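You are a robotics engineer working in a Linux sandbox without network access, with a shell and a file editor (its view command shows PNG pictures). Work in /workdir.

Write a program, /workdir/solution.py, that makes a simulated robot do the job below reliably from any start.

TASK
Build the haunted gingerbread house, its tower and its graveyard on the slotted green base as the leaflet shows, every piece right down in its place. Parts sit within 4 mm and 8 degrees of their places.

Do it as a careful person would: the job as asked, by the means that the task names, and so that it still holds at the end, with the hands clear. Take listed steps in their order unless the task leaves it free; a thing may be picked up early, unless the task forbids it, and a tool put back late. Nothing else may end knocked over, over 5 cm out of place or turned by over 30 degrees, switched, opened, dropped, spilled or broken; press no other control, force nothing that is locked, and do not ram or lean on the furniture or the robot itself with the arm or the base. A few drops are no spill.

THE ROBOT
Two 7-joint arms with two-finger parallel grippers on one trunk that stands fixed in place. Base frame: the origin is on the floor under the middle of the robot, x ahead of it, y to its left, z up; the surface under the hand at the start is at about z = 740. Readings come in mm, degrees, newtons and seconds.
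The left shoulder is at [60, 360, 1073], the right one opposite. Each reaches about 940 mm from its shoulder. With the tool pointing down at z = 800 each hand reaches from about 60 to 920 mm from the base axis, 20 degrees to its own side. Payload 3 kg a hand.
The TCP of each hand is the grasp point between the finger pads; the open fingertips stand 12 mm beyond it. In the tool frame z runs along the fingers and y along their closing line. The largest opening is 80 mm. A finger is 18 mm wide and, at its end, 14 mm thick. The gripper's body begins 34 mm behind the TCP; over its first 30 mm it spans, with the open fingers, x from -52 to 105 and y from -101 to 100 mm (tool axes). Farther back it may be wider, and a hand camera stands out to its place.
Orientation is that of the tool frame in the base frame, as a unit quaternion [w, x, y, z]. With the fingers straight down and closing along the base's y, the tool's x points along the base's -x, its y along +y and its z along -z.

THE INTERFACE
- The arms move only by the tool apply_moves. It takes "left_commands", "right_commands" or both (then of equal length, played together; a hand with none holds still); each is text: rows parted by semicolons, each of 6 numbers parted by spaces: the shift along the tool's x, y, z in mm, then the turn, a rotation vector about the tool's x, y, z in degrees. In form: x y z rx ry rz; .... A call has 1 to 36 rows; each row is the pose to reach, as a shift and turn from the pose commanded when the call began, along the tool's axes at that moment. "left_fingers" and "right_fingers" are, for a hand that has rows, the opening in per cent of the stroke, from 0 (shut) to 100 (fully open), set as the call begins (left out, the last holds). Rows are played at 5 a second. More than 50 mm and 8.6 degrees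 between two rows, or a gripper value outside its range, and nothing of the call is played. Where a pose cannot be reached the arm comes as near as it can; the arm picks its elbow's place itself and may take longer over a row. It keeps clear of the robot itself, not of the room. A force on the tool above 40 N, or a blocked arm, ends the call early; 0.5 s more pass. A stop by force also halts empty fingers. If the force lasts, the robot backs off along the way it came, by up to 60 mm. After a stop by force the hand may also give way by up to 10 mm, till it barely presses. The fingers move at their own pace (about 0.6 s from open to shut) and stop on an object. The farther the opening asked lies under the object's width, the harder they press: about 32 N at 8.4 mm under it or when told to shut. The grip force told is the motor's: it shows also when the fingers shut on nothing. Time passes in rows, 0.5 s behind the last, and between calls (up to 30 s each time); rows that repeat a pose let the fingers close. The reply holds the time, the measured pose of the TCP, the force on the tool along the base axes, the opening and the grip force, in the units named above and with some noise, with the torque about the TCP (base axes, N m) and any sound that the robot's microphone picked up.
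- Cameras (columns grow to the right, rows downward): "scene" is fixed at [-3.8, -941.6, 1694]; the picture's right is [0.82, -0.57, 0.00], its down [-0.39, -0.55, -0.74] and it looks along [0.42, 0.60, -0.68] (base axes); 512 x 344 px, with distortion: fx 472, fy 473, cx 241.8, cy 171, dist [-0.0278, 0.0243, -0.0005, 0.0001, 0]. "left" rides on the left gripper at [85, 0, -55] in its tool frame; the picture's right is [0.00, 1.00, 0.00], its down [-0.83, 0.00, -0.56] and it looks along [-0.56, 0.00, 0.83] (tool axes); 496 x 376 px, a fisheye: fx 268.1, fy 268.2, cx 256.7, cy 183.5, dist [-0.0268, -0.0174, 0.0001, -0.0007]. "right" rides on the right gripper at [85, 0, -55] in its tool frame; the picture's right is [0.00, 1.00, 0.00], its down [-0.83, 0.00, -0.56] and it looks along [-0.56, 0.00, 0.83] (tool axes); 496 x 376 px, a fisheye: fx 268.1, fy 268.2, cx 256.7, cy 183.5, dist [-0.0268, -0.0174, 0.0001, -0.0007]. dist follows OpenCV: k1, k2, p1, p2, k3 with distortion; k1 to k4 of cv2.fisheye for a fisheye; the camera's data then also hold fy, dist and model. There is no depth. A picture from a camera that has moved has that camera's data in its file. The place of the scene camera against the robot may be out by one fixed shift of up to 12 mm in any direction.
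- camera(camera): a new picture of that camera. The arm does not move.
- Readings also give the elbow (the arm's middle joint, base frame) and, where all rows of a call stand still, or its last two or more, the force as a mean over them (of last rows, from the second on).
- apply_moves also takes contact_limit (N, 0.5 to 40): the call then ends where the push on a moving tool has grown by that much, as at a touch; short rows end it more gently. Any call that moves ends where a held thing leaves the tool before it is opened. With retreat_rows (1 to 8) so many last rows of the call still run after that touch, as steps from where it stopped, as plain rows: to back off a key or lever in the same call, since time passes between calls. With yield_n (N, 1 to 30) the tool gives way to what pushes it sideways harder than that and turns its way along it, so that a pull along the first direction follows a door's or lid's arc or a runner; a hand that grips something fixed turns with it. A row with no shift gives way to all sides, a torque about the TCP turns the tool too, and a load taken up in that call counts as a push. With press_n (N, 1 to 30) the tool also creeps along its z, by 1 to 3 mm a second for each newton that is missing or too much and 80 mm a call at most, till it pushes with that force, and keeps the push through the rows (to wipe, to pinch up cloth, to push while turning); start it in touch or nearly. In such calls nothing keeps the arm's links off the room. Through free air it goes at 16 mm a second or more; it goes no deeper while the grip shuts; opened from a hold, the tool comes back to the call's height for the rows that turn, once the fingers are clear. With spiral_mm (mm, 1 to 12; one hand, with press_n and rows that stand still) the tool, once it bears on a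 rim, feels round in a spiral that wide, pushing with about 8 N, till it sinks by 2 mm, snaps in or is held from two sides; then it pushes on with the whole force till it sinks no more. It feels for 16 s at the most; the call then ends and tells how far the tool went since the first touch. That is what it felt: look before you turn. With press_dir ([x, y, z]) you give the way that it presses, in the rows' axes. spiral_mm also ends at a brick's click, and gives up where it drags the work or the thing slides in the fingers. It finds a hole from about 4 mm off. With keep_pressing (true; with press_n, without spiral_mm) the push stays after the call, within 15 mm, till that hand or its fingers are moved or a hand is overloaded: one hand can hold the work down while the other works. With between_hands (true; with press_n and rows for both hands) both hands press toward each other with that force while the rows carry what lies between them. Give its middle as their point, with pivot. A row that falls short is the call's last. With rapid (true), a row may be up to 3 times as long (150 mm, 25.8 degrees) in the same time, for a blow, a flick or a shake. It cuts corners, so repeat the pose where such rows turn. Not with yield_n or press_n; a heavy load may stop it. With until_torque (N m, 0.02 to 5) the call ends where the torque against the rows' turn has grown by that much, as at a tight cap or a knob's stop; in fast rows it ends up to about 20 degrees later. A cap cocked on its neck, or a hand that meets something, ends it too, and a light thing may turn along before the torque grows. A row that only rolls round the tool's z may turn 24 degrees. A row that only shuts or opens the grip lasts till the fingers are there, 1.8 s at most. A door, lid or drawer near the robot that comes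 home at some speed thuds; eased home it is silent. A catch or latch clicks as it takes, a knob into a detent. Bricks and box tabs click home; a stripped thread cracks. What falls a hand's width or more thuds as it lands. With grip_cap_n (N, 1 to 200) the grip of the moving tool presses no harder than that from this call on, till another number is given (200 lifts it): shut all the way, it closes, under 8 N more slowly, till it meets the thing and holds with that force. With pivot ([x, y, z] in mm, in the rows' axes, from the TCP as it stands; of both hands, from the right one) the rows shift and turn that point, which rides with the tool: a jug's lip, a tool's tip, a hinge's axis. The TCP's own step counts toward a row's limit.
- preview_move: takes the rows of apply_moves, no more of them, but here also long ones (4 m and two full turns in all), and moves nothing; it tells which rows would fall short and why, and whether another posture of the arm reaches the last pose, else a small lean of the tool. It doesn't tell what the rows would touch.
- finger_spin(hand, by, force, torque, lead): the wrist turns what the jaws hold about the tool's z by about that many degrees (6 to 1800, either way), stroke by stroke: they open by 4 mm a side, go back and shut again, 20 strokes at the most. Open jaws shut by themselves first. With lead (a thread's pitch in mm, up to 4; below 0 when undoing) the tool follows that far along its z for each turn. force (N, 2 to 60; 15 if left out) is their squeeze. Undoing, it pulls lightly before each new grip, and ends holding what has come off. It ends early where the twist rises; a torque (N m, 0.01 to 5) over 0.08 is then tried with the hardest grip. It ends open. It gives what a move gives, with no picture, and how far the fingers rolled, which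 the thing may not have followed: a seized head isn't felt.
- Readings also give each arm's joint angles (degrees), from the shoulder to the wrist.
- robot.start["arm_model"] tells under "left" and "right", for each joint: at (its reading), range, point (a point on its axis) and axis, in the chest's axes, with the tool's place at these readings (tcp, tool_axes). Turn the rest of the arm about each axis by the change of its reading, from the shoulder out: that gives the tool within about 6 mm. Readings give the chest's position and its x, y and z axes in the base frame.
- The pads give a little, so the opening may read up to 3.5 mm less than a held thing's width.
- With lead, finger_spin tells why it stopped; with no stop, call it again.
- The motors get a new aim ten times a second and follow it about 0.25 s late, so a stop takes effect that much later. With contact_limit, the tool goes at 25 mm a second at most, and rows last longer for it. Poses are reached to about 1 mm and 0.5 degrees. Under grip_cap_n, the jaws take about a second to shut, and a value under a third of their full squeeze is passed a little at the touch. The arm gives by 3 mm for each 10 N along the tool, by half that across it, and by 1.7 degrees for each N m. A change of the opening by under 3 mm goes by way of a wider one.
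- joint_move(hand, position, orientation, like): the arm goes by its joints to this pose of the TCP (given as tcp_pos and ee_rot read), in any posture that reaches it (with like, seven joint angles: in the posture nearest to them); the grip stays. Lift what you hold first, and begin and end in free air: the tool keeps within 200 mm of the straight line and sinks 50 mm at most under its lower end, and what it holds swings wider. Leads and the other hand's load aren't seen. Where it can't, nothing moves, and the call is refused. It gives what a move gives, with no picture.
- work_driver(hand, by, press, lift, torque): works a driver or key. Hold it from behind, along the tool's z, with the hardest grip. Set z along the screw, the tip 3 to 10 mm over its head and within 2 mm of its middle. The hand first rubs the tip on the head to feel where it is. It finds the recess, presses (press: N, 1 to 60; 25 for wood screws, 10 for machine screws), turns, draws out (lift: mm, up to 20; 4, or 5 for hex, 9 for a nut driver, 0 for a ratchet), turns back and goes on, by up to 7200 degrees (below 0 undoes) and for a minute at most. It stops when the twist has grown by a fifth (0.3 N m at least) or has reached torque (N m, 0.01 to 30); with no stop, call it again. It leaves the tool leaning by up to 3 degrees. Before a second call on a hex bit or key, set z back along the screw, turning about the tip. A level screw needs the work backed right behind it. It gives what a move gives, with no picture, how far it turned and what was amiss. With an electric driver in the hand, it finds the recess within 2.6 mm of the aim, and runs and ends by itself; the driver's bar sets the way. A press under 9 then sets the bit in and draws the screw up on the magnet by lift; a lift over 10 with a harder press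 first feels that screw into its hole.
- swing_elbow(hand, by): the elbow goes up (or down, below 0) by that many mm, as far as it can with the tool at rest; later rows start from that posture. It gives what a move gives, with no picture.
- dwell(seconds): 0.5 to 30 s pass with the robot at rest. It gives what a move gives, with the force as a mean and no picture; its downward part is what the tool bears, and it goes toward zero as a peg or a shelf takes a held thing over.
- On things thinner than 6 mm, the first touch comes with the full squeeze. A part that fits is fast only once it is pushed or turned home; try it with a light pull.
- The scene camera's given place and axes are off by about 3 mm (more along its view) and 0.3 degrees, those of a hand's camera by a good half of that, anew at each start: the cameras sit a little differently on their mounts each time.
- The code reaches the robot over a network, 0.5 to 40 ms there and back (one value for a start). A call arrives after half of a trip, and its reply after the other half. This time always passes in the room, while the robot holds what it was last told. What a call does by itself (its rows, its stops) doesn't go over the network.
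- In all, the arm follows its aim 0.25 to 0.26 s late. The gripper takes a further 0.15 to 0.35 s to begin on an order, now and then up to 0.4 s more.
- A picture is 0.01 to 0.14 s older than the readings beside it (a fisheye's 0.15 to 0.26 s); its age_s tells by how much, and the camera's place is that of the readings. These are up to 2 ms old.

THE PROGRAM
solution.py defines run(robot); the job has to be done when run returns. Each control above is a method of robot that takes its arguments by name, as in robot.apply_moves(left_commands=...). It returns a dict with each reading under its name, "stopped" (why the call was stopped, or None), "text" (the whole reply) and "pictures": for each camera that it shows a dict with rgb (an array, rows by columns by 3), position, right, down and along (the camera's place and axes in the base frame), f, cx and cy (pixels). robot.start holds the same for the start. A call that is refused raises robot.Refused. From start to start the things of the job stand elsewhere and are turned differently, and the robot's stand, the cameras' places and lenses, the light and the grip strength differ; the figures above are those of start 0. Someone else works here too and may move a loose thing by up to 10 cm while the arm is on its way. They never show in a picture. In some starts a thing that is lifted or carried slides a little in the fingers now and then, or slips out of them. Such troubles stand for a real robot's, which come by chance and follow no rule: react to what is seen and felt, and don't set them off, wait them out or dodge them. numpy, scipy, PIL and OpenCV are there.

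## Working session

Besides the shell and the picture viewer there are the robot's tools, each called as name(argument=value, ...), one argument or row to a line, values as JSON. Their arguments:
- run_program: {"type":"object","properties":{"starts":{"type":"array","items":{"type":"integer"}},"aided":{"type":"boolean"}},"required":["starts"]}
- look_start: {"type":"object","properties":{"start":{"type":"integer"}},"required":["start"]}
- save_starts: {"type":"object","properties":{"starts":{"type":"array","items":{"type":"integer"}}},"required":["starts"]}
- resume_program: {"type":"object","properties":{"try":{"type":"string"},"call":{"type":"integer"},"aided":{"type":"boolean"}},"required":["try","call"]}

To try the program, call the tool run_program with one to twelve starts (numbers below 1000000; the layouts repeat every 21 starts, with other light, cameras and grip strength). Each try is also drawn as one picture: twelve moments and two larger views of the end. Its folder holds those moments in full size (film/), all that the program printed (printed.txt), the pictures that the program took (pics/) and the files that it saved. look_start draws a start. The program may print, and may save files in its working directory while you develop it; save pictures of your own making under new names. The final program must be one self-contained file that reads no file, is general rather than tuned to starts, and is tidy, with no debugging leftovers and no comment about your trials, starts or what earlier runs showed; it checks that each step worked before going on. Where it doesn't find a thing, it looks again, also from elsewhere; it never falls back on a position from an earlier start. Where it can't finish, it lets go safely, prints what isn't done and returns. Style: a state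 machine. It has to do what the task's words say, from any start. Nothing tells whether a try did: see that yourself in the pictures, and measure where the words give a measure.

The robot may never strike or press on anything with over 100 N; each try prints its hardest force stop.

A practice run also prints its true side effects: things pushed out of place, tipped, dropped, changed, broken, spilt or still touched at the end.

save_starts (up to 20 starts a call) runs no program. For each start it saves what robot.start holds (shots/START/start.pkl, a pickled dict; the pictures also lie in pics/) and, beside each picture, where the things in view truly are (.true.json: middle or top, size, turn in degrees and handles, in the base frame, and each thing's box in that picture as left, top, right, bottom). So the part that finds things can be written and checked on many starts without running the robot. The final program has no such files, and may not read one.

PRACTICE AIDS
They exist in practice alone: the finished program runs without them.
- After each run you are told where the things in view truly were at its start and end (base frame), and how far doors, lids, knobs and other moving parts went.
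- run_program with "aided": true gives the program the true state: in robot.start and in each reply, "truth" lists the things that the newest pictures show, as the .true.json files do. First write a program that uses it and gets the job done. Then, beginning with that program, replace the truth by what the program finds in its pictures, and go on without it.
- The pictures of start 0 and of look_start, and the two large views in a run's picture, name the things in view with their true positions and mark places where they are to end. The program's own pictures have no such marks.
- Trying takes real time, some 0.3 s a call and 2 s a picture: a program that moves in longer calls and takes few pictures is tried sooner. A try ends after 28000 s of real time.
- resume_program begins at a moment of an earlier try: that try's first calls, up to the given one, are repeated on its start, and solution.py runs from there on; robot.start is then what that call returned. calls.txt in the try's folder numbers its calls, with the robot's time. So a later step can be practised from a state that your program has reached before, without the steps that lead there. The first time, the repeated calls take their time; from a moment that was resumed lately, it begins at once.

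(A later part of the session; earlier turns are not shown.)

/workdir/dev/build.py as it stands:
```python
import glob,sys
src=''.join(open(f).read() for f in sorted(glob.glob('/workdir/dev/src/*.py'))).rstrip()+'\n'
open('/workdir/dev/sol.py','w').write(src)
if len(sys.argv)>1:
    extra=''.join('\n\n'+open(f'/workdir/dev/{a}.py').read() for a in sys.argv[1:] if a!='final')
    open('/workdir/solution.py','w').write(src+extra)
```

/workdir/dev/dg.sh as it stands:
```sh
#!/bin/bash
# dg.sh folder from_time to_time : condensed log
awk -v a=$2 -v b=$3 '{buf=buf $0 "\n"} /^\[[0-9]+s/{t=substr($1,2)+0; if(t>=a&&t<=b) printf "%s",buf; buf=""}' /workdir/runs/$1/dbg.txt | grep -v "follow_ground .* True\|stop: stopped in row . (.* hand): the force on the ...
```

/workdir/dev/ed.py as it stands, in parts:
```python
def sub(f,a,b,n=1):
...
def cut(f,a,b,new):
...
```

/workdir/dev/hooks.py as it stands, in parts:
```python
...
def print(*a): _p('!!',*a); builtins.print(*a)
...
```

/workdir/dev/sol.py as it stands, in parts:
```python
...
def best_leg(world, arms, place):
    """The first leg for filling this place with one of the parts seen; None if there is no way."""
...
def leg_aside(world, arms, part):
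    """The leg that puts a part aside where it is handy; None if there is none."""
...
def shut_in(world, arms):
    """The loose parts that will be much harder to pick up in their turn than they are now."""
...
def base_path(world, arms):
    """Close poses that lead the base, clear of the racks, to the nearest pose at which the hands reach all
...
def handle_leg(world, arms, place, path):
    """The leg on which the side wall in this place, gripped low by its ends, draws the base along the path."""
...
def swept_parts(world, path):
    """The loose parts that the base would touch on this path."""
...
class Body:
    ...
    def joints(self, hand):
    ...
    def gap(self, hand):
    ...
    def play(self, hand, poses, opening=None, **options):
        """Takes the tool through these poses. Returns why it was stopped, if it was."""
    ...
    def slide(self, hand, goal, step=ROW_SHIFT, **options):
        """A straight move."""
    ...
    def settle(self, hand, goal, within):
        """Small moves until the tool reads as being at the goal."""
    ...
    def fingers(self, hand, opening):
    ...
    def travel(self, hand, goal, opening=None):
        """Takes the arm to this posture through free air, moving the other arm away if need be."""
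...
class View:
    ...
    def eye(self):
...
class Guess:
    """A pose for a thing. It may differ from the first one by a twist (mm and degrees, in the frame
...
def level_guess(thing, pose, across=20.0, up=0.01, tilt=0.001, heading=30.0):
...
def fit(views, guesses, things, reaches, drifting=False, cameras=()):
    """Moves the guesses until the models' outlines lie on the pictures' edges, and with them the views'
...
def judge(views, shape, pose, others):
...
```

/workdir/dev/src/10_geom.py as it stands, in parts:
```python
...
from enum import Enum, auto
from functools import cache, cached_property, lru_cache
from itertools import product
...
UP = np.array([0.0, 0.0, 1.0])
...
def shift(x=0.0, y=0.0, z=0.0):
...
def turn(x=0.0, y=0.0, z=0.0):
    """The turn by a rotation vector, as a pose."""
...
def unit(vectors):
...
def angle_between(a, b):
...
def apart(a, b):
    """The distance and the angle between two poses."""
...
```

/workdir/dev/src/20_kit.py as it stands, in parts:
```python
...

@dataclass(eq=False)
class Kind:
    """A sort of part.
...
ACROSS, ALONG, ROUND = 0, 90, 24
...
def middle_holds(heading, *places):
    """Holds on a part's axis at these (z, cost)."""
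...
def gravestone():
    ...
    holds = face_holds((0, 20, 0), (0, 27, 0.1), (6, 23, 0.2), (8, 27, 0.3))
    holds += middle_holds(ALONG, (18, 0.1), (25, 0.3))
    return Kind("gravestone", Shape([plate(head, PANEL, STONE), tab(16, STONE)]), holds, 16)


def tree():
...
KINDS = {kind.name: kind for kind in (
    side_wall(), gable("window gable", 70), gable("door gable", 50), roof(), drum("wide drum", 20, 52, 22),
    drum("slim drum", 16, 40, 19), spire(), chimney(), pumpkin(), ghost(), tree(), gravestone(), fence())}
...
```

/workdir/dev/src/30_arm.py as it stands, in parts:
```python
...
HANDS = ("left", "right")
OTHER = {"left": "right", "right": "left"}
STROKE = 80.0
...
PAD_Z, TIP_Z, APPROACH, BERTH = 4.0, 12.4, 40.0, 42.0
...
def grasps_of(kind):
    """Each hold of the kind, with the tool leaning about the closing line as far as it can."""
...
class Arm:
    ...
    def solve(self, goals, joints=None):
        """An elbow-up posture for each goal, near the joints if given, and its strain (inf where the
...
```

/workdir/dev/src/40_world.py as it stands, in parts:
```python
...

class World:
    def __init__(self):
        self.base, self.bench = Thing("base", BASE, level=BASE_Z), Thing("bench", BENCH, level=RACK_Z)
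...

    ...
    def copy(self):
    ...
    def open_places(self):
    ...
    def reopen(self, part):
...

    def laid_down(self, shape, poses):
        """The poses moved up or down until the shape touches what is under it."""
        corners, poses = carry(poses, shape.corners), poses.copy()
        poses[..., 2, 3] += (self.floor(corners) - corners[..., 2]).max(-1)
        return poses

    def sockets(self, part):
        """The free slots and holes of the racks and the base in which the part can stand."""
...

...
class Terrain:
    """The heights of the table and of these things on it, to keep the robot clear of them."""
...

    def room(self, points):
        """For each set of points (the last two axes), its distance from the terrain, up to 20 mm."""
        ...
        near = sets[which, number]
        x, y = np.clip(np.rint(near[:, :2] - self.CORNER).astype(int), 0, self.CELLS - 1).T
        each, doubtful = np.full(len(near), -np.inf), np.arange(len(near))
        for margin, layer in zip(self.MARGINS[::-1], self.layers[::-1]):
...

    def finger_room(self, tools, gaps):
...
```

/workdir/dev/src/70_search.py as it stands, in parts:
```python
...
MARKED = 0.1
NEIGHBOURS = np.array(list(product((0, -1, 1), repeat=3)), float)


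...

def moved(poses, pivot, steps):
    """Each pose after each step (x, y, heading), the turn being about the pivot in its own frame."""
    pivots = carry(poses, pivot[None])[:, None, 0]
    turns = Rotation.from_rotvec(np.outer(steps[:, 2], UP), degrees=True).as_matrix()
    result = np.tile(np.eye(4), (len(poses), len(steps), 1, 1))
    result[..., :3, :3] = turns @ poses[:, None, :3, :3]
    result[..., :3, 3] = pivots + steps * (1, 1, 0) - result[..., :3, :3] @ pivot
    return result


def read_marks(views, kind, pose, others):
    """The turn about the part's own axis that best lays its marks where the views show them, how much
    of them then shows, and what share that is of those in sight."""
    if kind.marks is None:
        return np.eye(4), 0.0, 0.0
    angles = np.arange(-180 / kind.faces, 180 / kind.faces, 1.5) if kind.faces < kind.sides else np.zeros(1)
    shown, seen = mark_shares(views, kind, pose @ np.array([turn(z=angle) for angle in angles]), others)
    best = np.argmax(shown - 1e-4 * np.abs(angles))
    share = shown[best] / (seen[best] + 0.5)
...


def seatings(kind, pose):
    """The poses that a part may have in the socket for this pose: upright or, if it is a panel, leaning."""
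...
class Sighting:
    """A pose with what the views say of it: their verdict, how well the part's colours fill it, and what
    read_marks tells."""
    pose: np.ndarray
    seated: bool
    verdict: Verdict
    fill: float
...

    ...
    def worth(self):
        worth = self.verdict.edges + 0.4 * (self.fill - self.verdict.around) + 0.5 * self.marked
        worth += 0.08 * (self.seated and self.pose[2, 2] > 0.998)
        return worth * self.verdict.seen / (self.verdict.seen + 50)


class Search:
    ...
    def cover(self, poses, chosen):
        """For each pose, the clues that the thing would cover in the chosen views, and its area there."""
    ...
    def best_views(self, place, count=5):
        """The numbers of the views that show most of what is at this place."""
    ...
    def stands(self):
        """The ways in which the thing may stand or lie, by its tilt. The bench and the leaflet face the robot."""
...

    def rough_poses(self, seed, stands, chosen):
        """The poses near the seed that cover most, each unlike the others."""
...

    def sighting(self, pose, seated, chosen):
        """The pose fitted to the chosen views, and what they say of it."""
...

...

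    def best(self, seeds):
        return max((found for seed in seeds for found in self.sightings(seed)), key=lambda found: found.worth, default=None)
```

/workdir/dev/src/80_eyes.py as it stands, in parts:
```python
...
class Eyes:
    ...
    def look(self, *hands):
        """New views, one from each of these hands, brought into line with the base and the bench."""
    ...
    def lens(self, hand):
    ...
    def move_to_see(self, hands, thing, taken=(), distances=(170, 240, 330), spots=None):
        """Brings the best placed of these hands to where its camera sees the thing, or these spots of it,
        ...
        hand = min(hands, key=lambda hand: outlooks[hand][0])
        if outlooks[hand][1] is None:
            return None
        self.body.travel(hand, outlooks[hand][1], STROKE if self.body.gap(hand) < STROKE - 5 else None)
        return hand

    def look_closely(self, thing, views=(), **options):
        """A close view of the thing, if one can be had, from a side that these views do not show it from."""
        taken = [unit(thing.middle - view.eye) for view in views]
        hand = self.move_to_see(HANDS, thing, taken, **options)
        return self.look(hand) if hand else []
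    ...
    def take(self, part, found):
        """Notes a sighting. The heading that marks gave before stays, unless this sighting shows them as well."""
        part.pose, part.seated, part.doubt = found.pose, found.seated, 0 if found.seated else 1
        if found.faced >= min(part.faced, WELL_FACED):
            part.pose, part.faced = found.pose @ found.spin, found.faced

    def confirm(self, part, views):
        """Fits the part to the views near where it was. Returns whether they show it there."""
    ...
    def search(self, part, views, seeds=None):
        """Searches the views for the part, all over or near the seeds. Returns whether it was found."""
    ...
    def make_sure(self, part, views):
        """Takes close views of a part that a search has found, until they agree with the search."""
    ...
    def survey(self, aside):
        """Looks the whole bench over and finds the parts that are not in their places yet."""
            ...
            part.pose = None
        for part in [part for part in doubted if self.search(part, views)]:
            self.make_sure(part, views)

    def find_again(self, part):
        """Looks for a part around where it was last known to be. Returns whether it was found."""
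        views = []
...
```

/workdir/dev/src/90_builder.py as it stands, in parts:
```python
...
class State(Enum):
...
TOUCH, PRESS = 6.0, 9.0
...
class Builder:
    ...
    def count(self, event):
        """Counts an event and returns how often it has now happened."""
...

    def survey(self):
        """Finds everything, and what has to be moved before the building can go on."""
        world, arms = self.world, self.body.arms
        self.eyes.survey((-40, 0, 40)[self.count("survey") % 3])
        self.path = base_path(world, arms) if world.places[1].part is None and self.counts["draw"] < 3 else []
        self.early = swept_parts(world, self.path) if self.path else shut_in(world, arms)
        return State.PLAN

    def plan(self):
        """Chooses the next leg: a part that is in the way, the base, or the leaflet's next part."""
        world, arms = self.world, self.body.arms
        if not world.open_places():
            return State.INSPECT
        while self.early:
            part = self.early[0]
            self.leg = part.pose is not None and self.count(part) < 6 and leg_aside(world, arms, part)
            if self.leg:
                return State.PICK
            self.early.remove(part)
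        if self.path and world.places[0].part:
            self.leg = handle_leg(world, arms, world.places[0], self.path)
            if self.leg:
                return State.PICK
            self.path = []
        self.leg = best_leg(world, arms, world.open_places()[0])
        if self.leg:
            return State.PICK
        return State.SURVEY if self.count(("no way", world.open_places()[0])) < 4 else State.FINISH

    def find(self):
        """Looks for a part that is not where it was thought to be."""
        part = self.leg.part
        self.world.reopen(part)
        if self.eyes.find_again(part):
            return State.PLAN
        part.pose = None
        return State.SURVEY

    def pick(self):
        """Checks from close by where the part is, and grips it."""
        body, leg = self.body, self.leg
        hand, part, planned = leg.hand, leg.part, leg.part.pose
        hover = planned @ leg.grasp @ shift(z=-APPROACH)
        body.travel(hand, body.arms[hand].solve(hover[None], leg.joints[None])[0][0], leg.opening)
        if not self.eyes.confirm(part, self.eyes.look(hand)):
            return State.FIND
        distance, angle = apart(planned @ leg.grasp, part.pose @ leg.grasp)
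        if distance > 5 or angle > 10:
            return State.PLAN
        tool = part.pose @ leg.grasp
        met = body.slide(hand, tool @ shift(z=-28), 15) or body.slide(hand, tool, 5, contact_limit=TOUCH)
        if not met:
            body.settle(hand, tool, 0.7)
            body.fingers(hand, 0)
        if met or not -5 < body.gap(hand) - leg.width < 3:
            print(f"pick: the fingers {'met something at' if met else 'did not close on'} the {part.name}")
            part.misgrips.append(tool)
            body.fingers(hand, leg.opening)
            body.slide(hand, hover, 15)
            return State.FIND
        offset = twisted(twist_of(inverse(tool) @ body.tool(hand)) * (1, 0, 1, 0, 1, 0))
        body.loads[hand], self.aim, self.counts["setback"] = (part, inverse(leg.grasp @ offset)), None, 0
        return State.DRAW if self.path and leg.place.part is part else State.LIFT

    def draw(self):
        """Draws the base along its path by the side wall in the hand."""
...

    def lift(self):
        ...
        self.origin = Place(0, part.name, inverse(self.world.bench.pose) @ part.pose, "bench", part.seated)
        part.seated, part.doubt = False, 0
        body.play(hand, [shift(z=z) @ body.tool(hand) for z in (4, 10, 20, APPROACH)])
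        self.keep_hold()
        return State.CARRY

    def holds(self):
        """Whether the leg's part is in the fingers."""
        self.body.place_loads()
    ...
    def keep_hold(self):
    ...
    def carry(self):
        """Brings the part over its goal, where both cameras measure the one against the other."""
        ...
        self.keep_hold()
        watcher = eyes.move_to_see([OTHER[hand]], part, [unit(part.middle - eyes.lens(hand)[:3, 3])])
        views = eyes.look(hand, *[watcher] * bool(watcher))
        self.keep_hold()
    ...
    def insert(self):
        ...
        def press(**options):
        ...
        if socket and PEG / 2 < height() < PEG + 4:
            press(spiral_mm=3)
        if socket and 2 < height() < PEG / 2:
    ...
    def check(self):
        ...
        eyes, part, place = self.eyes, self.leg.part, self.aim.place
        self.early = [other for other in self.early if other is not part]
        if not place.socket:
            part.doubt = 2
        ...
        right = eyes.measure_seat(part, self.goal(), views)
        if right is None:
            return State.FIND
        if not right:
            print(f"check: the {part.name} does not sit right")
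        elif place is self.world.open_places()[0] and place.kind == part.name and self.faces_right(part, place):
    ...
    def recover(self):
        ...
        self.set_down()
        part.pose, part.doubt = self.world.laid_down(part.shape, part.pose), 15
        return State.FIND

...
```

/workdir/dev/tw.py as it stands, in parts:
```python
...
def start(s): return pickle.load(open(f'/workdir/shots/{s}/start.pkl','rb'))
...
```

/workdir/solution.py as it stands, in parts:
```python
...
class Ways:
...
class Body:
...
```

```bash
cd /workdir/dev; export OMP_NUM_THREADS=1; cat > e.py <<'E'
from ed import *
sub('20_kit.py','''    holds += middle_holds(ALONG, (18, 0.1), (25, 0.3))
''','''    holds += middle_holds(ALONG, (18, 0.1), (25, 0.3))
    for askew in (-30, 30):
        holds += [((*3 * turn(z=ALONG + askew)[:2, 0], 22), ALONG + askew, 0, 1.5)]
''')
# world: resting on any ground
cut('40_world.py','    def laid_down','    def sockets','''    def laid_down(self, shape, poses):
        return laid_on(self.floor, shape.corners, poses)

''')
sub('40_world.py','''class World:
''','''def laid_on(heights, points, poses):
    """The poses moved up or down until one of the points, given in their frames, touches these heights."""
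    points, poses = carry(poses, points), poses.copy()
    poses[..., 2, 3] += (heights(points) - points[..., 2]).max(-1)
    return poses


class World:
''')
sub('40_world.py','''    def room(self, points):''','''    def cells(self, points):
        return tuple(np.moveaxis(np.clip(np.rint(points[..., :2] - self.CORNER).astype(int), 0, self.CELLS - 1), -1, 0))

    def heights(self, points):
        return self.layers[0][self.cells(points)] / 4

    def room(self, points):''')
sub('40_world.py','''        x, y = np.clip(np.rint(near[:, :2] - self.CORNER).astype(int), 0, self.CELLS - 1).T
''','''        x, y = self.cells(near)
''')
# search
sub('70_search.py','''NEIGHBOURS = np.array(list(product((0, -1, 1), repeat=3)), float)
''','''# Steps (x, y and a turn) over the table, to the next poses on the level, and to the next poses at any tilt.
SWEEP = np.array(list(product(range(-2, 3), range(-2, 3), [0], [0], [0])), float)
TIPPING = np.array(list(product((0, -1, 1), repeat=5)), float)
SLIDING = TIPPING[~TIPPING[:, 2:4].any(1)]
''')
cut('70_search.py','def moved(','def read_marks','''def moved(poses, pivot, steps):
    """Each pose after each step, the turn being about the pivot in its own frame."""
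    pivots = carry(poses, pivot[None])[:, None, 0]
    result = np.tile(np.eye(4), (len(poses), len(steps), 1, 1))
    result[..., :3, :3] = Rotation.from_rotvec(steps[:, 2:], degrees=True).as_matrix() @ poses[:, None, :3, :3]
    result[..., :3, 3] = pivots + steps[:, :3] * (1, 1, 0) - result[..., :3, :3] @ pivot
    return result


@cache
def tumbles(kind):
    """Turns that spread evenly over all the ways in which a part of this kind may lie."""
    rolls = [0] if kind.sides == ROUND else range(0, 360 // kind.sides, 30)
    return np.array([turn(z=heading) @ turn(x=tilt) @ turn(z=roll)
                     for heading, tilt, roll in product(range(0, 360, 30), range(0, 181, 30), rolls) if tilt % 180 or not roll])


''')
sub('70_search.py','''    """A pose with what the views say of it: their verdict, how well the part's colours fill it, and what
    read_marks tells."""
    pose: np.ndarray
    seated: bool
''','''    """A pose, how the part lies there, and what the views say of it: their verdict, how well the part's
    colours fill it, and what read_marks tells."""
    pose: np.ndarray
    lie: Lie
''')
sub('70_search.py','''@dataclass
class Sighting:''','''class Lie(Enum):
    SEATED = auto()
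    LOOSE = auto()
    PROPPED = auto()


@dataclass
class Sighting:''')
sub('70_search.py','''        worth += 0.08 * (self.seated and self.pose[2, 2] > 0.998)
''','''        worth += 0.08 * (self.lie is Lie.SEATED and self.pose[2, 2] > 0.998) - 0.06 * (self.lie is Lie.PROPPED)
''')
cut('70_search.py','    def rough_poses','    def sighting(','''    def rough_poses(self, seed, stands, chosen, resting, nudges):
        """The resting poses near the seed that cover most, each unlike the others."""
        poses, steps, step = shift(*seed) @ stands @ shift(*-self.pivot), SWEEP, 0.45 * self.size
        rounds = ((6, 1), (4, 0.5), (3, 0.25), (3, 0.12)) if nudges is SLIDING else ((16, 1), (10, 0.5), (8, 0.4), (6, 0.25), (6, 0.12))
        for keep, share in rounds:
            trials = resting(moved(poses, self.pivot, steps * (step, step, 20, 20, 20) * share))
            totals = self.cover(trials, chosen)[0]
            ranked, poses, steps = trials[np.arange(len(trials)), totals.argmax(1)][np.argsort(-totals.max(1))], [], nudges
            for pose in ranked:
                if len(poses) < keep and all(apart(pose, other)[1] > 35 for other in poses):
                    poses.append(pose)
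            poses = np.array(poses)
        return poses

    def propped_poses(self, seed, chosen):
        """Rough poses at any tilt, on the table, mat, racks and base or on top of the other parts near the seed."""
        points = np.concatenate([self.shape.corners, self.shape.skin[::len(self.shape.skin) // 90]])
        near = [other for other in self.others if other.kind
                and np.linalg.norm((other.middle - seed)[:2]) < 0.6 * (other.shape.radius + self.shape.radius)]
        for props in [[]] + [near] * bool(near):
            resting = partial(laid_on, Terrain([self.world.bench, self.world.base] + props).heights, points)
            yield from self.rough_poses(seed, tumbles(self.thing.kind), chosen[:3], resting, TIPPING)

''')
cut('70_search.py','    def sighting(','    def best(','''    def sighting(self, pose, lie, chosen):
        """The pose fitted to the chosen views, and what they say of it."""
        views, kind = [self.views[number] for number in chosen], self.thing.kind
        turning = 0.001 if kind and kind.sides == ROUND else 1
        if not kind:
            guess, reaches = level_guess(self.thing, pose), (16, 10, 6, 3, 2)
        elif lie is Lie.SEATED:
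            guess, reaches = Guess(self.thing, pose, pose, (0.8, 0.8, 0.3, 1, 0.5, 30 * turning / kind.shape.radius)), (3, 2, 1.5)
        elif lie is Lie.PROPPED:
            guess, reaches = level_guess(self.thing, pose, 8, 4, 10, 20), (6, 5, 3.5, 2.5, 2)
        elif kind.peg and angle_between(pose[:3, 2], UP) < 3:
            guess, reaches = level_guess(self.thing, pose, 8, 0.4, 0.3, 20 * turning), (5, 3.5, 2.5, 2)
        else:
            guess, reaches = level_guess(self.thing, pose, 8, 2, 4, 20), (5, 3.5, 2.5, 2)
        fit(views, [guess], self.others, reaches)
        pose = guess.pose
        total, area = self.cover(pose, chosen)
        found = Sighting(pose, lie, judge(views, self.shape, pose, self.others), total / (0.65 * area + 1e-12))
        if kind:
            found.spin, found.faced, found.marked = read_marks(views, kind, pose, self.others)
        if kind and lie is not Lie.SEATED:
            sunk = max(0, self.resting(pose)[2, 3] - pose[2, 3])
            found.pose, found.verdict.edges = shift(z=sunk) @ pose, found.verdict.edges - 0.05 * max(0, sunk - 2)
        return found

    def sightings(self, seed):
        kind, chosen = self.thing.kind, self.best_views(seed, 5 if self.thing.kind else 8)
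        if not chosen:
            return []
        trials = [(pose, Lie.LOOSE) for stands in self.stands()
                  for pose in self.rough_poses(seed, stands, chosen, self.resting, SLIDING)]
        if kind:
            sockets = [pose for pose in map(self.world.goal, self.world.sockets(self.thing))
                       if np.linalg.norm((pose[:3, 3] - seed)[:2]) < 25]
            trials += [(pose, Lie.SEATED) for socket in sockets for pose in seatings(kind, socket)]
        if self.thing.fallen:
            trials += [(pose, Lie.PROPPED) for pose in self.propped_poses(seed, chosen)]
        return [self.sighting(pose, lie, chosen) for pose, lie in trials]

    def near(self, poses, seated):
        """The best of the sightings that begin at these poses."""
        lie = Lie.SEATED if seated else Lie.LOOSE
        return max((self.sighting(pose, lie, range(len(self.views))) for pose in poses), key=lambda found: found.worth)

''')
sub('10_geom.py','cached_property, lru_cache','cached_property, lru_cache, partial')
sub('80_eyes.py','''        part.pose, part.seated, part.doubt = found.pose, found.seated, 0 if found.seated else 1
''','''        part.pose, part.seated, part.doubt = found.pose, found.lie is Lie.SEATED, int(found.lie is not Lie.SEATED)
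''')
sub('80_eyes.py','''        if outlooks[hand][1] is None:
            return None
        self.body.travel(hand, outlooks[hand][1], STROKE if self.body.gap(hand) < STROKE - 5 else None)
        return hand
''','''        if outlooks[hand][1] is None:
            return None
        try:
            self.body.travel(hand, outlooks[hand][1], STROKE if self.body.gap(hand) < STROKE - 5 else None)
        except Setback as setback:
            print(f"looking: {setback}")
            return None
        return hand
''')
sub('80_eyes.py','''        for part in [part for part in doubted if self.search(part, views)]:
            self.make_sure(part, views)
''','''        for part in [part for part in doubted if self.search(part, views)]:
            self.make_sure(part, views)
        for part in doubted:
            part.fallen |= part.pose is None
''')
# builder
cut('90_builder.py','    def survey(self)','    def pick(self)','''    def survey(self):
        """Finds everything, and the way along which the base has to be drawn, if it has."""
        world = self.world
        self.eyes.survey((-40, 0, 40)[self.count("survey") % 3])
        if any(part.pose is None for part in world.parts) and self.count(("missing", len(world.open_places()))) == 1:
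            return State.SURVEY
        self.path = base_path(world, self.body.arms) if world.places[1].part is None and self.counts["draw"] < 3 else []
        self.early = None
        return State.PLAN

    def plan(self):
        """Chooses the next leg: a part that is in the way, the base, or the leaflet's next part."""
        world, arms = self.world, self.body.arms
        if not world.open_places():
            return State.INSPECT
        if self.early is None:
            self.early = swept_parts(world, self.path) if self.path else shut_in(world, arms)
        while self.early:
            part = self.early[0]
            self.leg = part.pose is not None and self.count(part) < 6 and leg_aside(world, arms, part)
            if self.leg:
                return State.PICK
            self.early.remove(part)
        if self.path and world.places[0].part:
            self.leg = handle_leg(world, arms, world.places[0], self.path)
            if self.leg:
                return State.PICK
            self.path = []
        self.leg = best_leg(world, arms, world.open_places()[0])
        if self.leg:
            return State.PICK
        return State.SURVEY if self.count(("no way", world.open_places()[0])) < 4 else State.FINISH

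    def find(self):
        """Looks for a part that is not where it was thought to be."""
        part, self.early = self.leg.part, None
        self.world.reopen(part)
        if self.eyes.find_again(part):
            return State.PLAN
        part.pose, part.fallen = None, True
        return State.SURVEY

''')
cut('90_builder.py','    def pick(self)','        offset = twisted','''    def pick(self):
        """Checks from close by where the part is, and grips it."""
        body, leg = self.body, self.leg
        hand, part, planned = leg.hand, leg.part, leg.part.pose
        hover = planned @ leg.grasp @ shift(z=-APPROACH)
        part.misgrips.append(planned @ leg.grasp)
        body.travel(hand, body.arms[hand].solve(hover[None], leg.joints[None])[0][0], leg.opening)
        part.misgrips.pop()
        if not self.eyes.confirm(part, self.eyes.look(hand)):
            return State.FIND
        distance, angle = apart(planned @ leg.grasp, part.pose @ leg.grasp)
        if distance > 5 or angle > 10:
            return State.PLAN
        tool = part.pose @ leg.grasp
        met = self.reach_for(tool)
        if not met:
            body.fingers(hand, 0)
        if met or not -5 < body.gap(hand) - leg.width < 3:
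            print(f"pick: the fingers {'met something at' if met else 'did not close on'} the {part.name}")
            part.misgrips.append(tool)
            part.fallen = not part.seated
            body.fingers(hand, leg.opening)
            body.slide(hand, hover, 15)
            return State.FIND
''')
sub('90_builder.py','''    def draw(self):''','''    def reach_for(self, tool):
        """Brings the open fingers to this pose, or by touch to just above the floor if they are to be that
        low. Returns why they were stopped before, if they were."""
        body, hand = self.body, self.leg.hand
        low = Terrain([self.world.bench, self.world.base]).finger_room(tool[None], self.leg.opening)[0] < 2.5
        met = body.slide(hand, tool @ shift(z=-28), 15) or body.slide(hand, shift(z=2 * low) @ tool, 5, contact_limit=TOUCH)
        if met:
            return met
        body.settle(hand, shift(z=2 * low) @ tool, 0.7)
        if low and body.slide(hand, shift(z=-3) @ tool, 1, contact_limit=2):
            body.slide(hand, shift(z=0.6) @ body.tool(hand))
        return None

    def draw(self):''')
sub('90_builder.py','''        part.seated, part.doubt = False, 0
        body.play(hand, [shift(z=z)''','''        part.seated, part.doubt = False, 0
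        part.misgrips.append(body.tool(hand))
        body.play(hand, [shift(z=z)''')
sub('90_builder.py','''        self.keep_hold()
        return State.CARRY

    def holds''','''        self.keep_hold()
        part.misgrips, part.fallen = [], False
        return State.CARRY

    def holds''')
sub('90_builder.py','''        self.early = [other for other in self.early if other is not part]
        if not place.socket:''','''        if place is not self.world.open_places()[0]:
            part.stopovers, self.early = part.stopovers + 1, None
        if not place.socket:''')
sub('90_builder.py','''        if right is None:
            return State.FIND
''','''        if right is None:
            part.fallen = True
            return State.FIND
''')
sub('90_builder.py','''        part.pose, part.doubt = self.world.laid_down(part.shape, part.pose), 15
''','''        part.pose, part.doubt, part.fallen = self.world.laid_down(part.shape, part.pose), 15, True
''')
sub('90_builder.py','''        watcher = eyes.move_to_see([OTHER[hand]], part, [unit(part.middle - eyes.lens(hand)[:3, 3])])
''','''        watcher = eyes.move_to_see([OTHER[hand]], part, [unit(part.middle - eyes.lens(each)[:3, 3])
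                                                         for each in (HANDS if self.counts["setback"] else [hand])])
''')
sub('90_builder.py','press(spiral_mm=3)','press(spiral_mm=4)')
E
python e.py; python build.py; python - <<'E'
from p2 import *
for n,k in KINDS.items():
    G=grasps_of(k); print(n,len(G.widths),sorted(set(G.widths.round())))
E
sed -i "s/for y,yaw in .*/for y,yaw in ((-65,-30),(-65,-10),(-45,0),(-20,0)):/" q1.py; python q1.py
```

```text
side wall 258 [np.float64(7.0), np.float64(61.0)]
window gable 180 [np.float64(7.0), np.float64(69.0), np.float64(70.0), np.float64(71.0), np.float64(72.0), np.float64(73.0), np.float64(74.0)]
door gable 180 [np.float64(7.0), np.float64(69.0), np.float64(70.0), np.float64(71.0), np.float64(72.0), np.float64(73.0), np.float64(74.0)]
roof 92 [np.float64(5.0), np.float64(22.0)]
wide drum 85 [np.float64(40.0)]
slim drum 93 [np.float64(32.0)]
spire 58 [np.float64(42.0)]
chimney 86 [np.float64(22.0)]
pumpkin 62 [np.float64(29.0)]
ghost 83 [np.float64(25.0), np.float64(26.0), np.float64(27.0), np.float64(28.0)]
tree 169 [np.float64(7.0), np.float64(32.0), np.float64(46.0)]
gravestone 310 [np.float64(7.0), np.float64(26.0)]
fence 238 [np.float64(7.0), np.float64(73.0)]
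1 ['pump 1.6 r w29 l45 st0.1 f3 a4', 'grav 2.8 l w26 l30 st0.1 f1 a5']
0 ['pump 1.7 l w29 l45 st0.3 f3 a6', 'grav 2.7 l w26 l30 st0.0 f1 a4']
16 -65 -30 []
16 -65 -10 []
16 -45 0 ['grav 4.2 r w26 l10 st0.9 f3 a2', 'grav inf ']
16 -20 0 ['grav inf ', 'grav inf ']
19 -65 -30 []
19 -65 -10 []
19 -45 0 ['grav inf ']
19 -20 0 ['wide inf ', 'grav inf ']
3 -65 -30 []
3 -65 -10 ['grav inf ']
3 -45 0 ['wide inf ', 'grav inf ']
3 -20 0 ['wide inf ', 'grav inf ', 'grav inf ']
```

```bash
cd /workdir/dev; export OMP_NUM_THREADS=1; cat > drops.py <<'E'
_ORDER=[12,13,14,0,3,15,11]; _DROPPED={14,0,3,15,11}; _DIAG=True
_DROP=[]; _RNG=[None]
_play=Body.play
def _dplay(self,hand,poses,opening=None,**o):
    poses=list(poses)
    if _DROP and self.loads[hand] and len(poses)>4 and not o:
        k=int(_DROP.pop()*len(poses))
        if k: _play(self,hand,poses[:k])
        self.place_loads(); _p('    DROP at',_r(self.loads[hand][0].middle,0))
        _play(self,hand,poses[k:k+2],min(80,self.gap(hand)+14))
        _play(self,hand,[self.tool(hand)],0)
        return 'the held thing left the tool'
    return _play(self,hand,poses,opening,**o)
Body.play=_dplay
_init=Builder.__init__
def _dinit(self,robot):
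    _init(self,robot); w=self.world
    self.todrop=[w.places[i] for i in _DROPPED]
    if _ORDER: w.places=[w.places[i] for i in _ORDER]
    self.seed=int(robot.start['pictures']['left']['rgb'].sum())%1000
Builder.__init__=_dinit
_lift=Builder.lift
def _dlift(self):
    r=_lift(self); pl=self.world.open_places()[0]
    if pl in self.todrop and self.leg.part.name==pl.kind:
        self.todrop.remove(pl); self.seed+=1; _DROP.append(np.random.default_rng(self.seed).uniform(0.05,0.95))
    return r
Builder.lift=_dlift
_plan=Builder.plan
def _dplan(self):
    o=self.world.open_places()
    if o and _ORDER and (self.count(('plans',o[0]))>7 or self.counts[('no way',o[0])]>1):
        _p('    SKIP',o[0].kind); self.world.places.remove(o[0])
    return _plan(self)
Builder.plan=_dplan
if _ORDER: Builder.inspect=lambda self: State.FINISH
if _DIAG:
    _G=grasps_of(KINDS['gravestone']); _h=np.abs(_G.tools[0][:,0,1]); _G.costs[(_h>0.1)&(_h<0.95)]-=3
E
python build.py hooks drops; cd ..; python -c "
import ast;ast.parse(open('solution.py').read())"
```

```text
(no output)
```

run_program(
  starts=[85,86,89,91],
)

```text
start 85: the program ran to its end; ended at 984 s after 484 calls; force stops 0; side effects: none; picture: runs/019_start85/film.png
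truly, at the start (base frame, mm): slotted garden base middle [580.0, 58.0, 760.0], turned -90.0 degrees; door gable middle [590.0, 273.0, 813.0], turned -90.0 degrees; window gable middle [680.0, 273.0, 813.0], turned -90.0 degrees; side wall middle [535.0, 273.0, 789.0], turned -90.0 degrees; side wall middle [590.0, 378.0, 789.0], turned -90.0 degrees; biscuit tree middle [680.0, 378.0, 805.0], turned -90.0 degrees; fence middle [480.0, 273.0, 775.0], turned -90.0 degrees; fence middle [535.0, 378.0, 775.0], turned -90.0 degrees; gravestone middle [468.0, -137.0, 778.0], turned -90.0 degrees; gravestone middle [468.0, -195.0, 778.0], turned -90.0 degrees; gravestone middle [468.0, -253.0, 778.0], turned -90.0 degrees; chocolate roof middle [715.0, -279.0, 788.0], turned 114.0 degrees; chimney middle [442.0, -327.0, 769.0], turned -36.0 degrees; wide tower drum middle [536.0, -368.0, 760.0], turned -167.0 degrees; slim tower drum middle [650.0, -165.0, 777.0], turned 95.0 degrees; spire middle [418.0, -132.0, 781.0], turned 53.0 degrees
truly, at the end (base frame, mm): slotted garden base middle [583.0, 56.0, 760.0], turned -92.0 degrees; door gable middle [578.0, 81.0, 817.0], turned -92.0 degrees; window gable middle [680.0, 273.0, 813.0], turned -90.0 degrees; side wall middle [524.0, 227.0, 771.0], turned -76.0 degrees; side wall middle [612.0, 38.0, 793.0], turned 178.0 degrees; biscuit tree middle [632.0, 244.0, 783.0], turned -92.0 degrees; fence middle [510.0, 148.0, 779.0], turned -92.0 degrees; fence middle [535.0, 378.0, 775.0], turned -90.0 degrees; gravestone middle [557.0, -59.0, 772.0], turned -88.0 degrees; gravestone middle [546.0, 24.0, 782.0], turned -92.0 degrees; gravestone middle [544.0, -13.0, 782.0], turned 85.0 degrees; chocolate roof middle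 [715.0, -279.0, 788.0], turned 114.0 degrees; chimney middle [442.0, -327.0, 769.0], turned -36.0 degrees; wide tower drum middle [536.0, -368.0, 760.0], turned -167.0 degrees; slim tower drum middle [650.0, -165.0, 777.0], turned 95.0 degrees; spire middle [418.0, -132.0, 781.0], turned 53.0 degrees
carry: the gravestone does not show in the fingers
carry: the left arm was stopped on its way: the held thing left the tool
carry: the left arm was stopped on its way: the held thing left the tool
carry: the left arm was stopped on its way: the held thing left the tool
carry: the right arm was stopped on its way: the held thing left the tool
carry: the left arm was stopped on its way: the held thing left the tool
sim 984 s, real 992 s, cpu 175 s, mem 387 MB

start 86: the program ran to its end; ended at 1169 s after 573 calls; force stops 0; side effects: none; picture: runs/019_start86/film.png
truly, at the start (base frame, mm): slotted garden base middle [630.0, -42.0, 760.0], turned -90.0 degrees; door gable middle [640.0, 173.0, 813.0], turned -90.0 degrees; window gable middle [730.0, 173.0, 813.0], turned -90.0 degrees; side wall middle [585.0, 173.0, 789.0], turned -90.0 degrees; side wall middle [640.0, 278.0, 789.0], turned -90.0 degrees; biscuit tree middle [730.0, 278.0, 805.0], turned -90.0 degrees; fence middle [530.0, 173.0, 775.0], turned -90.0 degrees; fence middle [585.0, 278.0, 775.0], turned -90.0 degrees; gravestone middle [518.0, -237.0, 778.0], turned -90.0 degrees; gravestone middle [518.0, -295.0, 778.0], turned -90.0 degrees; gravestone middle [518.0, -353.0, 778.0], turned -90.0 degrees; chocolate roof middle [790.0, -348.0, 788.0], turned -97.0 degrees; chimney middle [779.0, -211.0, 769.0], turned -140.0 degrees; wide tower drum middle [479.0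, -64.0, 783.0], turned 141.0 degrees; slim tower drum middle [720.0, -497.0, 756.0], turned -165.0 degrees; spire middle [767.0, -115.0, 781.0], turned 62.0 degrees
truly, at the end (base frame, mm): slotted garden base middle [633.0, -44.0, 760.0], turned -90.0 degrees; door gable middle [668.0, 171.0, 768.0], turned -92.0 degrees; window gable middle [723.0, 173.0, 813.0], turned -90.0 degrees; side wall middle [613.0, 95.0, 777.0], turned 0.0 degrees; side wall middle [662.0, -60.0, 793.0], turned 0.0 degrees; biscuit tree middle [672.0, 67.0, 809.0], turned -90.0 degrees; fence middle [530.0, 173.0, 775.0], turned -90.0 degrees; fence middle [556.0, 45.0, 779.0], turned -90.0 degrees; gravestone middle [597.0, -76.0, 782.0], turned 90.0 degrees; gravestone middle [597.0, -114.0, 782.0], turned 91.0 degrees; gravestone middle [598.0, -153.0, 782.0], turned -90.0 degrees; chocolate roof middle [790.0, -348.0, 788.0], turned -97.0 degrees; chimney middle [779.0, -211.0, 769.0], turned -140.0 degrees; wide tower drum middle [479.0, -64.0, 783.0], turned 141.0 degrees; slim tower drum middle [720.0, -497.0, 756.0], turned -165.0 degrees; spire middle [767.0, -115.0, 781.0], turned 62.0 degrees
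carry: the gravestone does not show in the fingers
carry: the right arm was stopped on its way: the held thing left the tool
carry: the left arm was stopped on its way: the held thing left the tool
carry: the left arm was stopped on its way: the held thing left the tool
carry: the left arm was stopped on its way: the held thing left the tool
carry: the left arm was stopped on its way: the held thing left the tool
insert: the tree stopped 25 mm short
insert: the tree stopped 19 mm short
insert: the tree stopped 8 mm short
sim 1169 s, real 1239 s, cpu 200 s, mem 385 MB

start 89: the program ran to its end; ended at 1716 s after 827 calls; force stops 0; side effects: none; picture: runs/019_start89/film.png
truly, at the start (base frame, mm): slotted garden base middle [630.0, 58.0, 760.0], turned -90.0 degrees; door gable middle [640.0, 273.0, 813.0], turned -90.0 degrees; window gable middle [730.0, 273.0, 813.0], turned -90.0 degrees; side wall middle [585.0, 273.0, 789.0], turned -90.0 degrees; side wall middle [640.0, 378.0, 789.0], turned -90.0 degrees; biscuit tree middle [730.0, 378.0, 805.0], turned -90.0 degrees; fence middle [530.0, 273.0, 775.0], turned -90.0 degrees; fence middle [585.0, 378.0, 775.0], turned -90.0 degrees; gravestone middle [518.0, -137.0, 778.0], turned -90.0 degrees; gravestone middle [518.0, -195.0, 778.0], turned -90.0 degrees; gravestone middle [518.0, -253.0, 778.0], turned -90.0 degrees; chocolate roof middle [757.0, -186.0, 783.0], turned 180.0 degrees; chimney middle [513.0, -354.0, 757.0], turned -50.0 degrees; wide tower drum middle [496.0, 41.0, 783.0], turned -131.0 degrees; slim tower drum middle [763.0, 34.0, 777.0], turned 13.0 degrees; spire middle [692.0, -358.0, 767.0], turned -51.0 degrees
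truly, at the end (base frame, mm): slotted garden base middle [631.0, 52.0, 760.0], turned -91.0 degrees; door gable middle [554.0, -227.0, 768.0], turned 120.0 degrees; window gable middle [737.0, 273.0, 813.0], turned -90.0 degrees; side wall middle [577.0, 283.0, 768.0], turned -74.0 degrees; side wall middle [660.0, 35.0, 793.0], turned 179.0 degrees; biscuit tree middle [673.0, 162.0, 809.0], turned -91.0 degrees; fence middle [556.0, 144.0, 779.0], turned -91.0 degrees; fence middle [586.0, 352.0, 784.0], turned -109.0 degrees; gravestone middle [591.0, -101.0, 764.0], turned 90.0 degrees; gravestone middle [595.0, 21.0, 782.0], turned -90.0 degrees; gravestone middle [594.0, -18.0, 782.0], turned -90.0 degrees; chocolate roof middle [757.0, -186.0, 783.0], turned 180.0 degrees; chimney middle [513.0, -354.0, 757.0], turned -50.0 degrees; wide tower drum middle [496.0, 41.0, 783.0], turned -131.0 degrees; slim tower drum middle [763.0, 34.0, 777.0], turned 13.0 degrees; spire middle [692.0, -358.0, 767.0], turned -51.0 degrees
carry: the left arm was stopped on its way: the held thing left the tool
carry: the left arm was stopped on its way: the held thing left the tool
carry: the left arm was stopped on its way: the held thing left the tool
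pick: the fingers did not close on the door gable
carry: there is nowhere to put the door gable as it is held
carry: there is nowhere to put the door gable as it is held
carry: there is nowhere to put the door gable as it is held
carry: there is nowhere to put the door gable as it is held
carry: there is nowhere to put the door gable as it is held
carry: there is nowhere to put the door gable as it is held
lift: the door gable has left the fingers
carry: there is nowhere to put the door gable as it is held
carry: there is nowhere to put the door gable as it is held
carry: there is nowhere to put the door gable as it is held
carry: there is nowhere to put the door gable as it is held
carry: there is nowhere to put the door gable as it is held
carry: there is nowhere to put the door gable as it is held
carry: there is nowhere to put the door gable as it is held
carry: there is nowhere to put the door gable as it is held
carry: there is nowhere to put the door gable as it is held
carry: there is nowhere to put the door gable as it is held
carry: there is nowhere to put the door gable as it is held
carry: there is nowhere to put the door gable as it is held
carry: the left arm was stopped on its way: the held thing left the tool
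carry: the left arm was stopped on its way: the held thing left the tool
sim 1716 s, real 1893 s, cpu 328 s, mem 395 MB

start 91: the program ran to its end; ended at 1771 s after 814 calls; force stops 0; side effects: none; picture: runs/019_start91/film.png
truly, at the start (base frame, mm): slotted garden base middle [630.0, 58.0, 760.0], turned -90.0 degrees; door gable middle [640.0, 273.0, 813.0], turned -90.0 degrees; window gable middle [730.0, 273.0, 813.0], turned -90.0 degrees; side wall middle [585.0, 273.0, 789.0], turned -90.0 degrees; side wall middle [640.0, 378.0, 789.0], turned -90.0 degrees; biscuit tree middle [730.0, 378.0, 805.0], turned -90.0 degrees; fence middle [530.0, 273.0, 775.0], turned -90.0 degrees; fence middle [585.0, 378.0, 775.0], turned -90.0 degrees; gravestone middle [518.0, -137.0, 778.0], turned -90.0 degrees; gravestone middle [518.0, -195.0, 778.0], turned -90.0 degrees; gravestone middle [518.0, -253.0, 778.0], turned -90.0 degrees; chocolate roof middle [786.0, -127.0, 788.0], turned -95.0 degrees; chimney middle [473.0, -89.0, 769.0], turned 151.0 degrees; wide tower drum middle [499.0, -331.0, 783.0], turned -47.0 degrees; slim tower drum middle [696.0, -273.0, 777.0], turned -176.0 degrees; spire middle [790.0, -278.0, 781.0], turned 33.0 degrees
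truly, at the end (base frame, mm): slotted garden base middle [625.0, 36.0, 760.0], turned -91.0 degrees; door gable middle [633.0, 64.0, 772.0], turned -133.0 degrees; window gable middle [730.0, 273.0, 813.0], turned -90.0 degrees; side wall middle [761.0, 63.0, 755.0], turned 5.0 degrees; side wall middle [654.0, 19.0, 793.0], turned 179.0 degrees; biscuit tree middle [667.0, 144.0, 809.0], turned 88.0 degrees; fence middle [552.0, 128.0, 779.0], turned -91.0 degrees; fence middle [637.0, 356.0, 768.0], turned -94.0 degrees; gravestone middle [518.0, -135.0, 787.0], turned -30.0 degrees; gravestone middle [588.0, 5.0, 782.0], turned -92.0 degrees; gravestone middle [587.0, -33.0, 782.0], turned -91.0 degrees; chocolate roof middle [786.0, -127.0, 788.0], turned -95.0 degrees; chimney middle [473.0, -89.0, 769.0], turned 151.0 degrees; wide tower drum middle [499.0, -331.0, 783.0], turned -47.0 degrees; slim tower drum middle [696.0, -273.0, 777.0], turned -176.0 degrees; meringue ghost middle [472.0, 100.0, 776.0], turned -22.0 degrees
carry: the left arm was stopped on its way: the held thing left the tool
carry: the gravestone does not show in the fingers
carry: the gravestone does not show in the fingers
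carry: the gravestone does not show in the fingers
carry: the gravestone does not show in the fingers
carry: the gravestone does not show in the fingers
carry: the left arm was stopped on its way: the held thing left the tool
carry: the left arm was stopped on its way: the held thing left the tool
carry: the left arm was stopped on its way: the held thing left the tool
carry: the left arm was stopped on its way: the held thing left the tool
carry: the base is not where it was
carry: the base is not where it was
insert: the tree stopped 25 mm short
sim 1771 s, real 2041 s, cpu 330 s, mem 395 MB
```

```bash
cd /workdir/dev; ./dg.sh 019_start85 100 1000 140 | grep -v "\] pick\|\] carry\|\] insert\|\] check\|\] recover\|^confirm fence\|^confirm.*p[0-9]* True .*w[01]" | head -120
```

```text
search roof p12 True ([714.8,-279.5,752.1],0,False) e0.79 n998 w1.08 
search spire p12 True ([417.8,-131.8,761.5],0,False) e0.76 n532 w0.97 
search wide drum p12 True ([541.6,-393.3,760.0],90,False) e0.68 n433 w0.90 faced 8.4
search slim drum p12 True ([649.5,-164.9,761.5],0,False) e0.80 n527 w1.07 faced 30.4
search chimney p12 True ([442.1,-326.9,761.8],0,False) e0.72 n280 w0.85 
search pumpkin p12 True ([722.3,-161.7,761.5],0,False) e0.79 n339 w1.03 faced 1.7
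search ghost p12 True ([728.6,18.0,761.5],0,False) e0.69 n416 w0.95 
search roof p13 True ([714.7,-278.9,751.7],1,False) e0.84 n1416 w1.14 
search spire p14 True ([418.0,-132.1,761.5],0,False) e0.67 n637 w0.87 
search wide drum p15 True ([530.3,-344.0,760.0],87,False) e0.55 n730 w0.87 faced 27.6
search wide drum p16 True ([530.7,-346.7,762.2],92,False) e0.71 n969 w1.00 faced 26.4
search slim drum p17 True ([649.2,-165.4,761.6],0,False) e0.77 n677 w1.12 faced 45.7
search chimney p18 True ([442.2,-327.2,762.3],0,False) e0.75 n523 w0.96 
search pumpkin p19 True ([722.7,-161.7,761.6],0,False) e0.71 n450 w1.05 faced 2.5
search ghost p20 True ([728.6,18.5,761.7],0,False) e0.63 n542 w0.91 faced 0.8
[146s c65 p21] survey
[146s c65 p21] plan gravestone left cost -1.5 w26 lean 0 -> base gravestone step 8
measure_load gravestone p24 True [0.1,0.1,0.1,-0.1,-0.2,-0.1] e0.71 n211  
release [0.4,0.5,0,0.2,0,-0.1] F [0.0,1.0,-0.8] gap 24.2 lean 0
measure_seat gravestone p26 True [-0.7,-0.1,0,-0.4,0,0.1] e0.76 n214 w0.76 
[191s c91 p26] plan gravestone left cost -1.0 w26 lean 0 -> base gravestone step 8
measure_load gravestone p29 False [0.0,0,0,0,0,0.0] e0.40 n241  
!! carry: the gravestone does not show in the fingers
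measure_load gravestone p31 True [-0.4,-1.0,-0.3,-0.7,0.1,-0.2] e0.41 n220  
stop: None F [-4.1,-0.3,8.2] spiral [[0.2,0.6,-0.4]]
release [0.6,-0.8,-0.1,-0.2,-0.1,-0.7] F [-4.1,-0.3,8.2] gap 23.8 lean 1
measure_seat gravestone p35 True [-0.3,0.8,0.2,0.1,0.1,0.0] e0.64 n496 w0.55 
[285s c133 p35] plan gravestone left cost -1.0 w26 lean 0 -> base gravestone step 8
DROP at [520.0,-74.0,804.0]
!! carry: the left arm was stopped on its way: the held thing left the tool
search gravestone p38 True ([541.5,-59.4,775.0],88,False) e0.69 n166 w0.72 
search gravestone p39 True ([544.6,-60.1,775.1],82,False) e0.69 n345 w0.84 
[334s c160 p39] find
[334s c160 p39] plan gravestone right cost 26.3 w26 lean 17 -> bench gravestone step 0
[352s c164 p40] plan
[415s c197 p50] survey
[415s c197 p50] plan
[484s c229 p60] survey
SKIP gravestone
[484s c229 p60] plan side wall left cost 0.2 w61 lean 1 -> base side wall step 2
DROP at [553.0,246.0,829.0]
!! carry: the left arm was stopped on its way: the held thing left the tool
search side wall p63 False None e0.14 n541 w0.35 
[537s c253 p63] find
confirm side wall p73 False [0.0,0,0,0,0,0.0] e0.11 n1757 w0.12 
search side wall p73 True ([547.2,233.5,770.0],89,False) e0.70 n1688 w0.84 
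search side wall p74 True ([547.4,233.3,770.3],89,False) e0.75 n2091 w0.91 
[619s c289 p74] survey
[619s c289 p74] plan side wall left cost 1.5 w7 lean 30 -> base side wall step 2
measure_load side wall p77 True [-1.6,-0.3,0.2,-0.1,0.1,0.1] e0.78 n822  
release [-0.4,-0.1,0,0,0,-0.1] F [-0.1,-0.3,0.5] gap 6.0 lean 30
measure_seat side wall p79 True [0.6,-1.0,0.1,-1.1,0.1,-0.1] e0.86 n978 w1.04 
[658s c313 p79] plan door gable left cost 0.0 w7 lean 0 -> base door gable step 3
DROP at [573.0,96.0,839.0]
!! carry: the left arm was stopped on its way: the held thing left the tool
measure_load door gable p82 True [0.4,2.3,-10.6,0.6,-0.7,1.0] e0.73 n1253  
release [0.1,1.5,1.7,0.1,-0.1,0.0] F [0.2,0.6,0.9] gap 6.5 lean 1
measure_seat door gable p84 True [0.4,-0.6,-1.4,0.2,0,-0.3] e0.71 n977 w0.94 
[695s c341 p84] plan fence right cost 0.3 w7 lean 0 -> base fence step 9
DROP at [508.0,149.0,839.0]
!! carry: the right arm was stopped on its way: the held thing left the tool
search fence p87 True ([509.7,149.4,768.1],0,True) e0.78 n296 w0.87 
search fence p88 True ([509.7,149.0,767.9],0,True) e0.73 n598 w0.84 
[756s c369 p88] find
[756s c369 p88] plan fence right cost 0.2 w7 lean 10 -> base fence step 9
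measure_load fence p91 True [2.1,0.5,3.0,0.1,-5.1,-0.1] e0.86 n923  
stop: row 1 (right hand): it sank and bears again,or is held fro F [0.2,1.5,0.6] spiral [[-0.3,-1.4,-7.1]]
stop: None F [-0.9,-0.9,5.7] press []
release [2.7,-0.3,2.8,-0.2,-4.4,-0.1] F [-0.9,-0.9,5.7] gap 6.4 lean 9
measure_seat fence p93 True [-2.7,-1.2,-2.4,-3.1,4.6,-0.0] e0.91 n900 w1.22 
[807s c398 p93] plan tree left cost 0.0 w7 lean 0 -> base tree step 7
DROP at [637.0,220.0,840.0]
!! carry: the left arm was stopped on its way: the held thing left the tool
search tree p96 True ([632.3,207.3,765.9],63,False) e0.76 n518 w0.85 
search tree p97 True ([632.2,207.8,765.9],63,False) e0.76 n1050 w0.90 
[851s c420 p97] find
[851s c420 p97] plan
[915s c452 p107] survey
[915s c452 p107] plan
[984s c484 p117] survey
SKIP tree
[984s c484 p117] plan
[984s c484 p117] finish
```

```bash
cd /workdir/dev; export OMP_NUM_THREADS=1; cat > gm.py <<'E'
import re,sys,glob,numpy as np
for f in sorted(glob.glob(f'/workdir/runs/{sys.argv[1]}*/dbg.txt')):
    print(f.split('/')[-2])
    for l in open(f):
        m=re.match(r'\s+(follow_ground|find_ground) (base|bench) p(\d+) (\w+) (\[.*?\])(.*)',l)
        if m and (np.abs(eval(m[5])).max()>1.2 or m[4]=='False'): print('  ',m[1][:4],m[2],m[3],m[4],[eval(m[5])[i] for i in (0,1,5)],m[6])
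E
python gm.py 019; python - <<'E'
import cv2,glob,numpy as np
for s in (85,86,89,91): print(sorted(glob.glob(f'/workdir/runs/019_start{s}/film/*'))[-3:], cv2.imread(sorted(glob.glob(f'/workdir/runs/019_start{s}/film/*'))[-1]).shape)
E
```

```text
019_start85
   find base 12 True [0.1, -1.6, 1.1]  e0.58 n11883 w0.83 
019_start86
   find base 12 True [0.7, -1.9, 1.3]  e0.35 n11862 w0.58 
   find bench 12 True [0.6, 1.5, -0.2]  e0.46 n9184 w0.68 
019_start89
   find base 12 True [1.3, -1.4, 0.3]  e0.46 n11866 w0.70 
   find bench 12 True [-1.7, -1.1, 0.1]  e0.49 n9216 w0.70 
019_start91
   find base 196 True [46.8, 9.6, 3.1]  e0.35 n957 w0.44 
   foll base 196 False [64.3, -3.2, -0.8]  e0.35 n957 w0.44 
   find base 198 True [-43.1, 11.9, 0.6]  e0.45 n856 w0.61 
   foll base 198 False [-42.3, 3.2, -0.1]  e0.45 n856 w0.61 
['/workdir/runs/019_start85/film/09_701s.png', '/workdir/runs/019_start85/film/10_926s.png', '/workdir/runs/019_start85/film/11_984s.png'] (400, 640, 3)
['/workdir/runs/019_start86/film/09_926s.png', '/workdir/runs/019_start86/film/10_1033s.png', '/workdir/runs/019_start86/film/11_1169s.png'] (400, 640, 3)
['/workdir/runs/019_start89/film/09_1199s.png', '/workdir/runs/019_start89/film/10_1479s.png', '/workdir/runs/019_start89/film/11_1716s.png'] (400, 640, 3)
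['/workdir/runs/019_start91/film/09_1242s.png', '/workdir/runs/019_start91/film/10_1551s.png', '/workdir/runs/019_start91/film/11_1771s.png'] (400, 640, 3)
```

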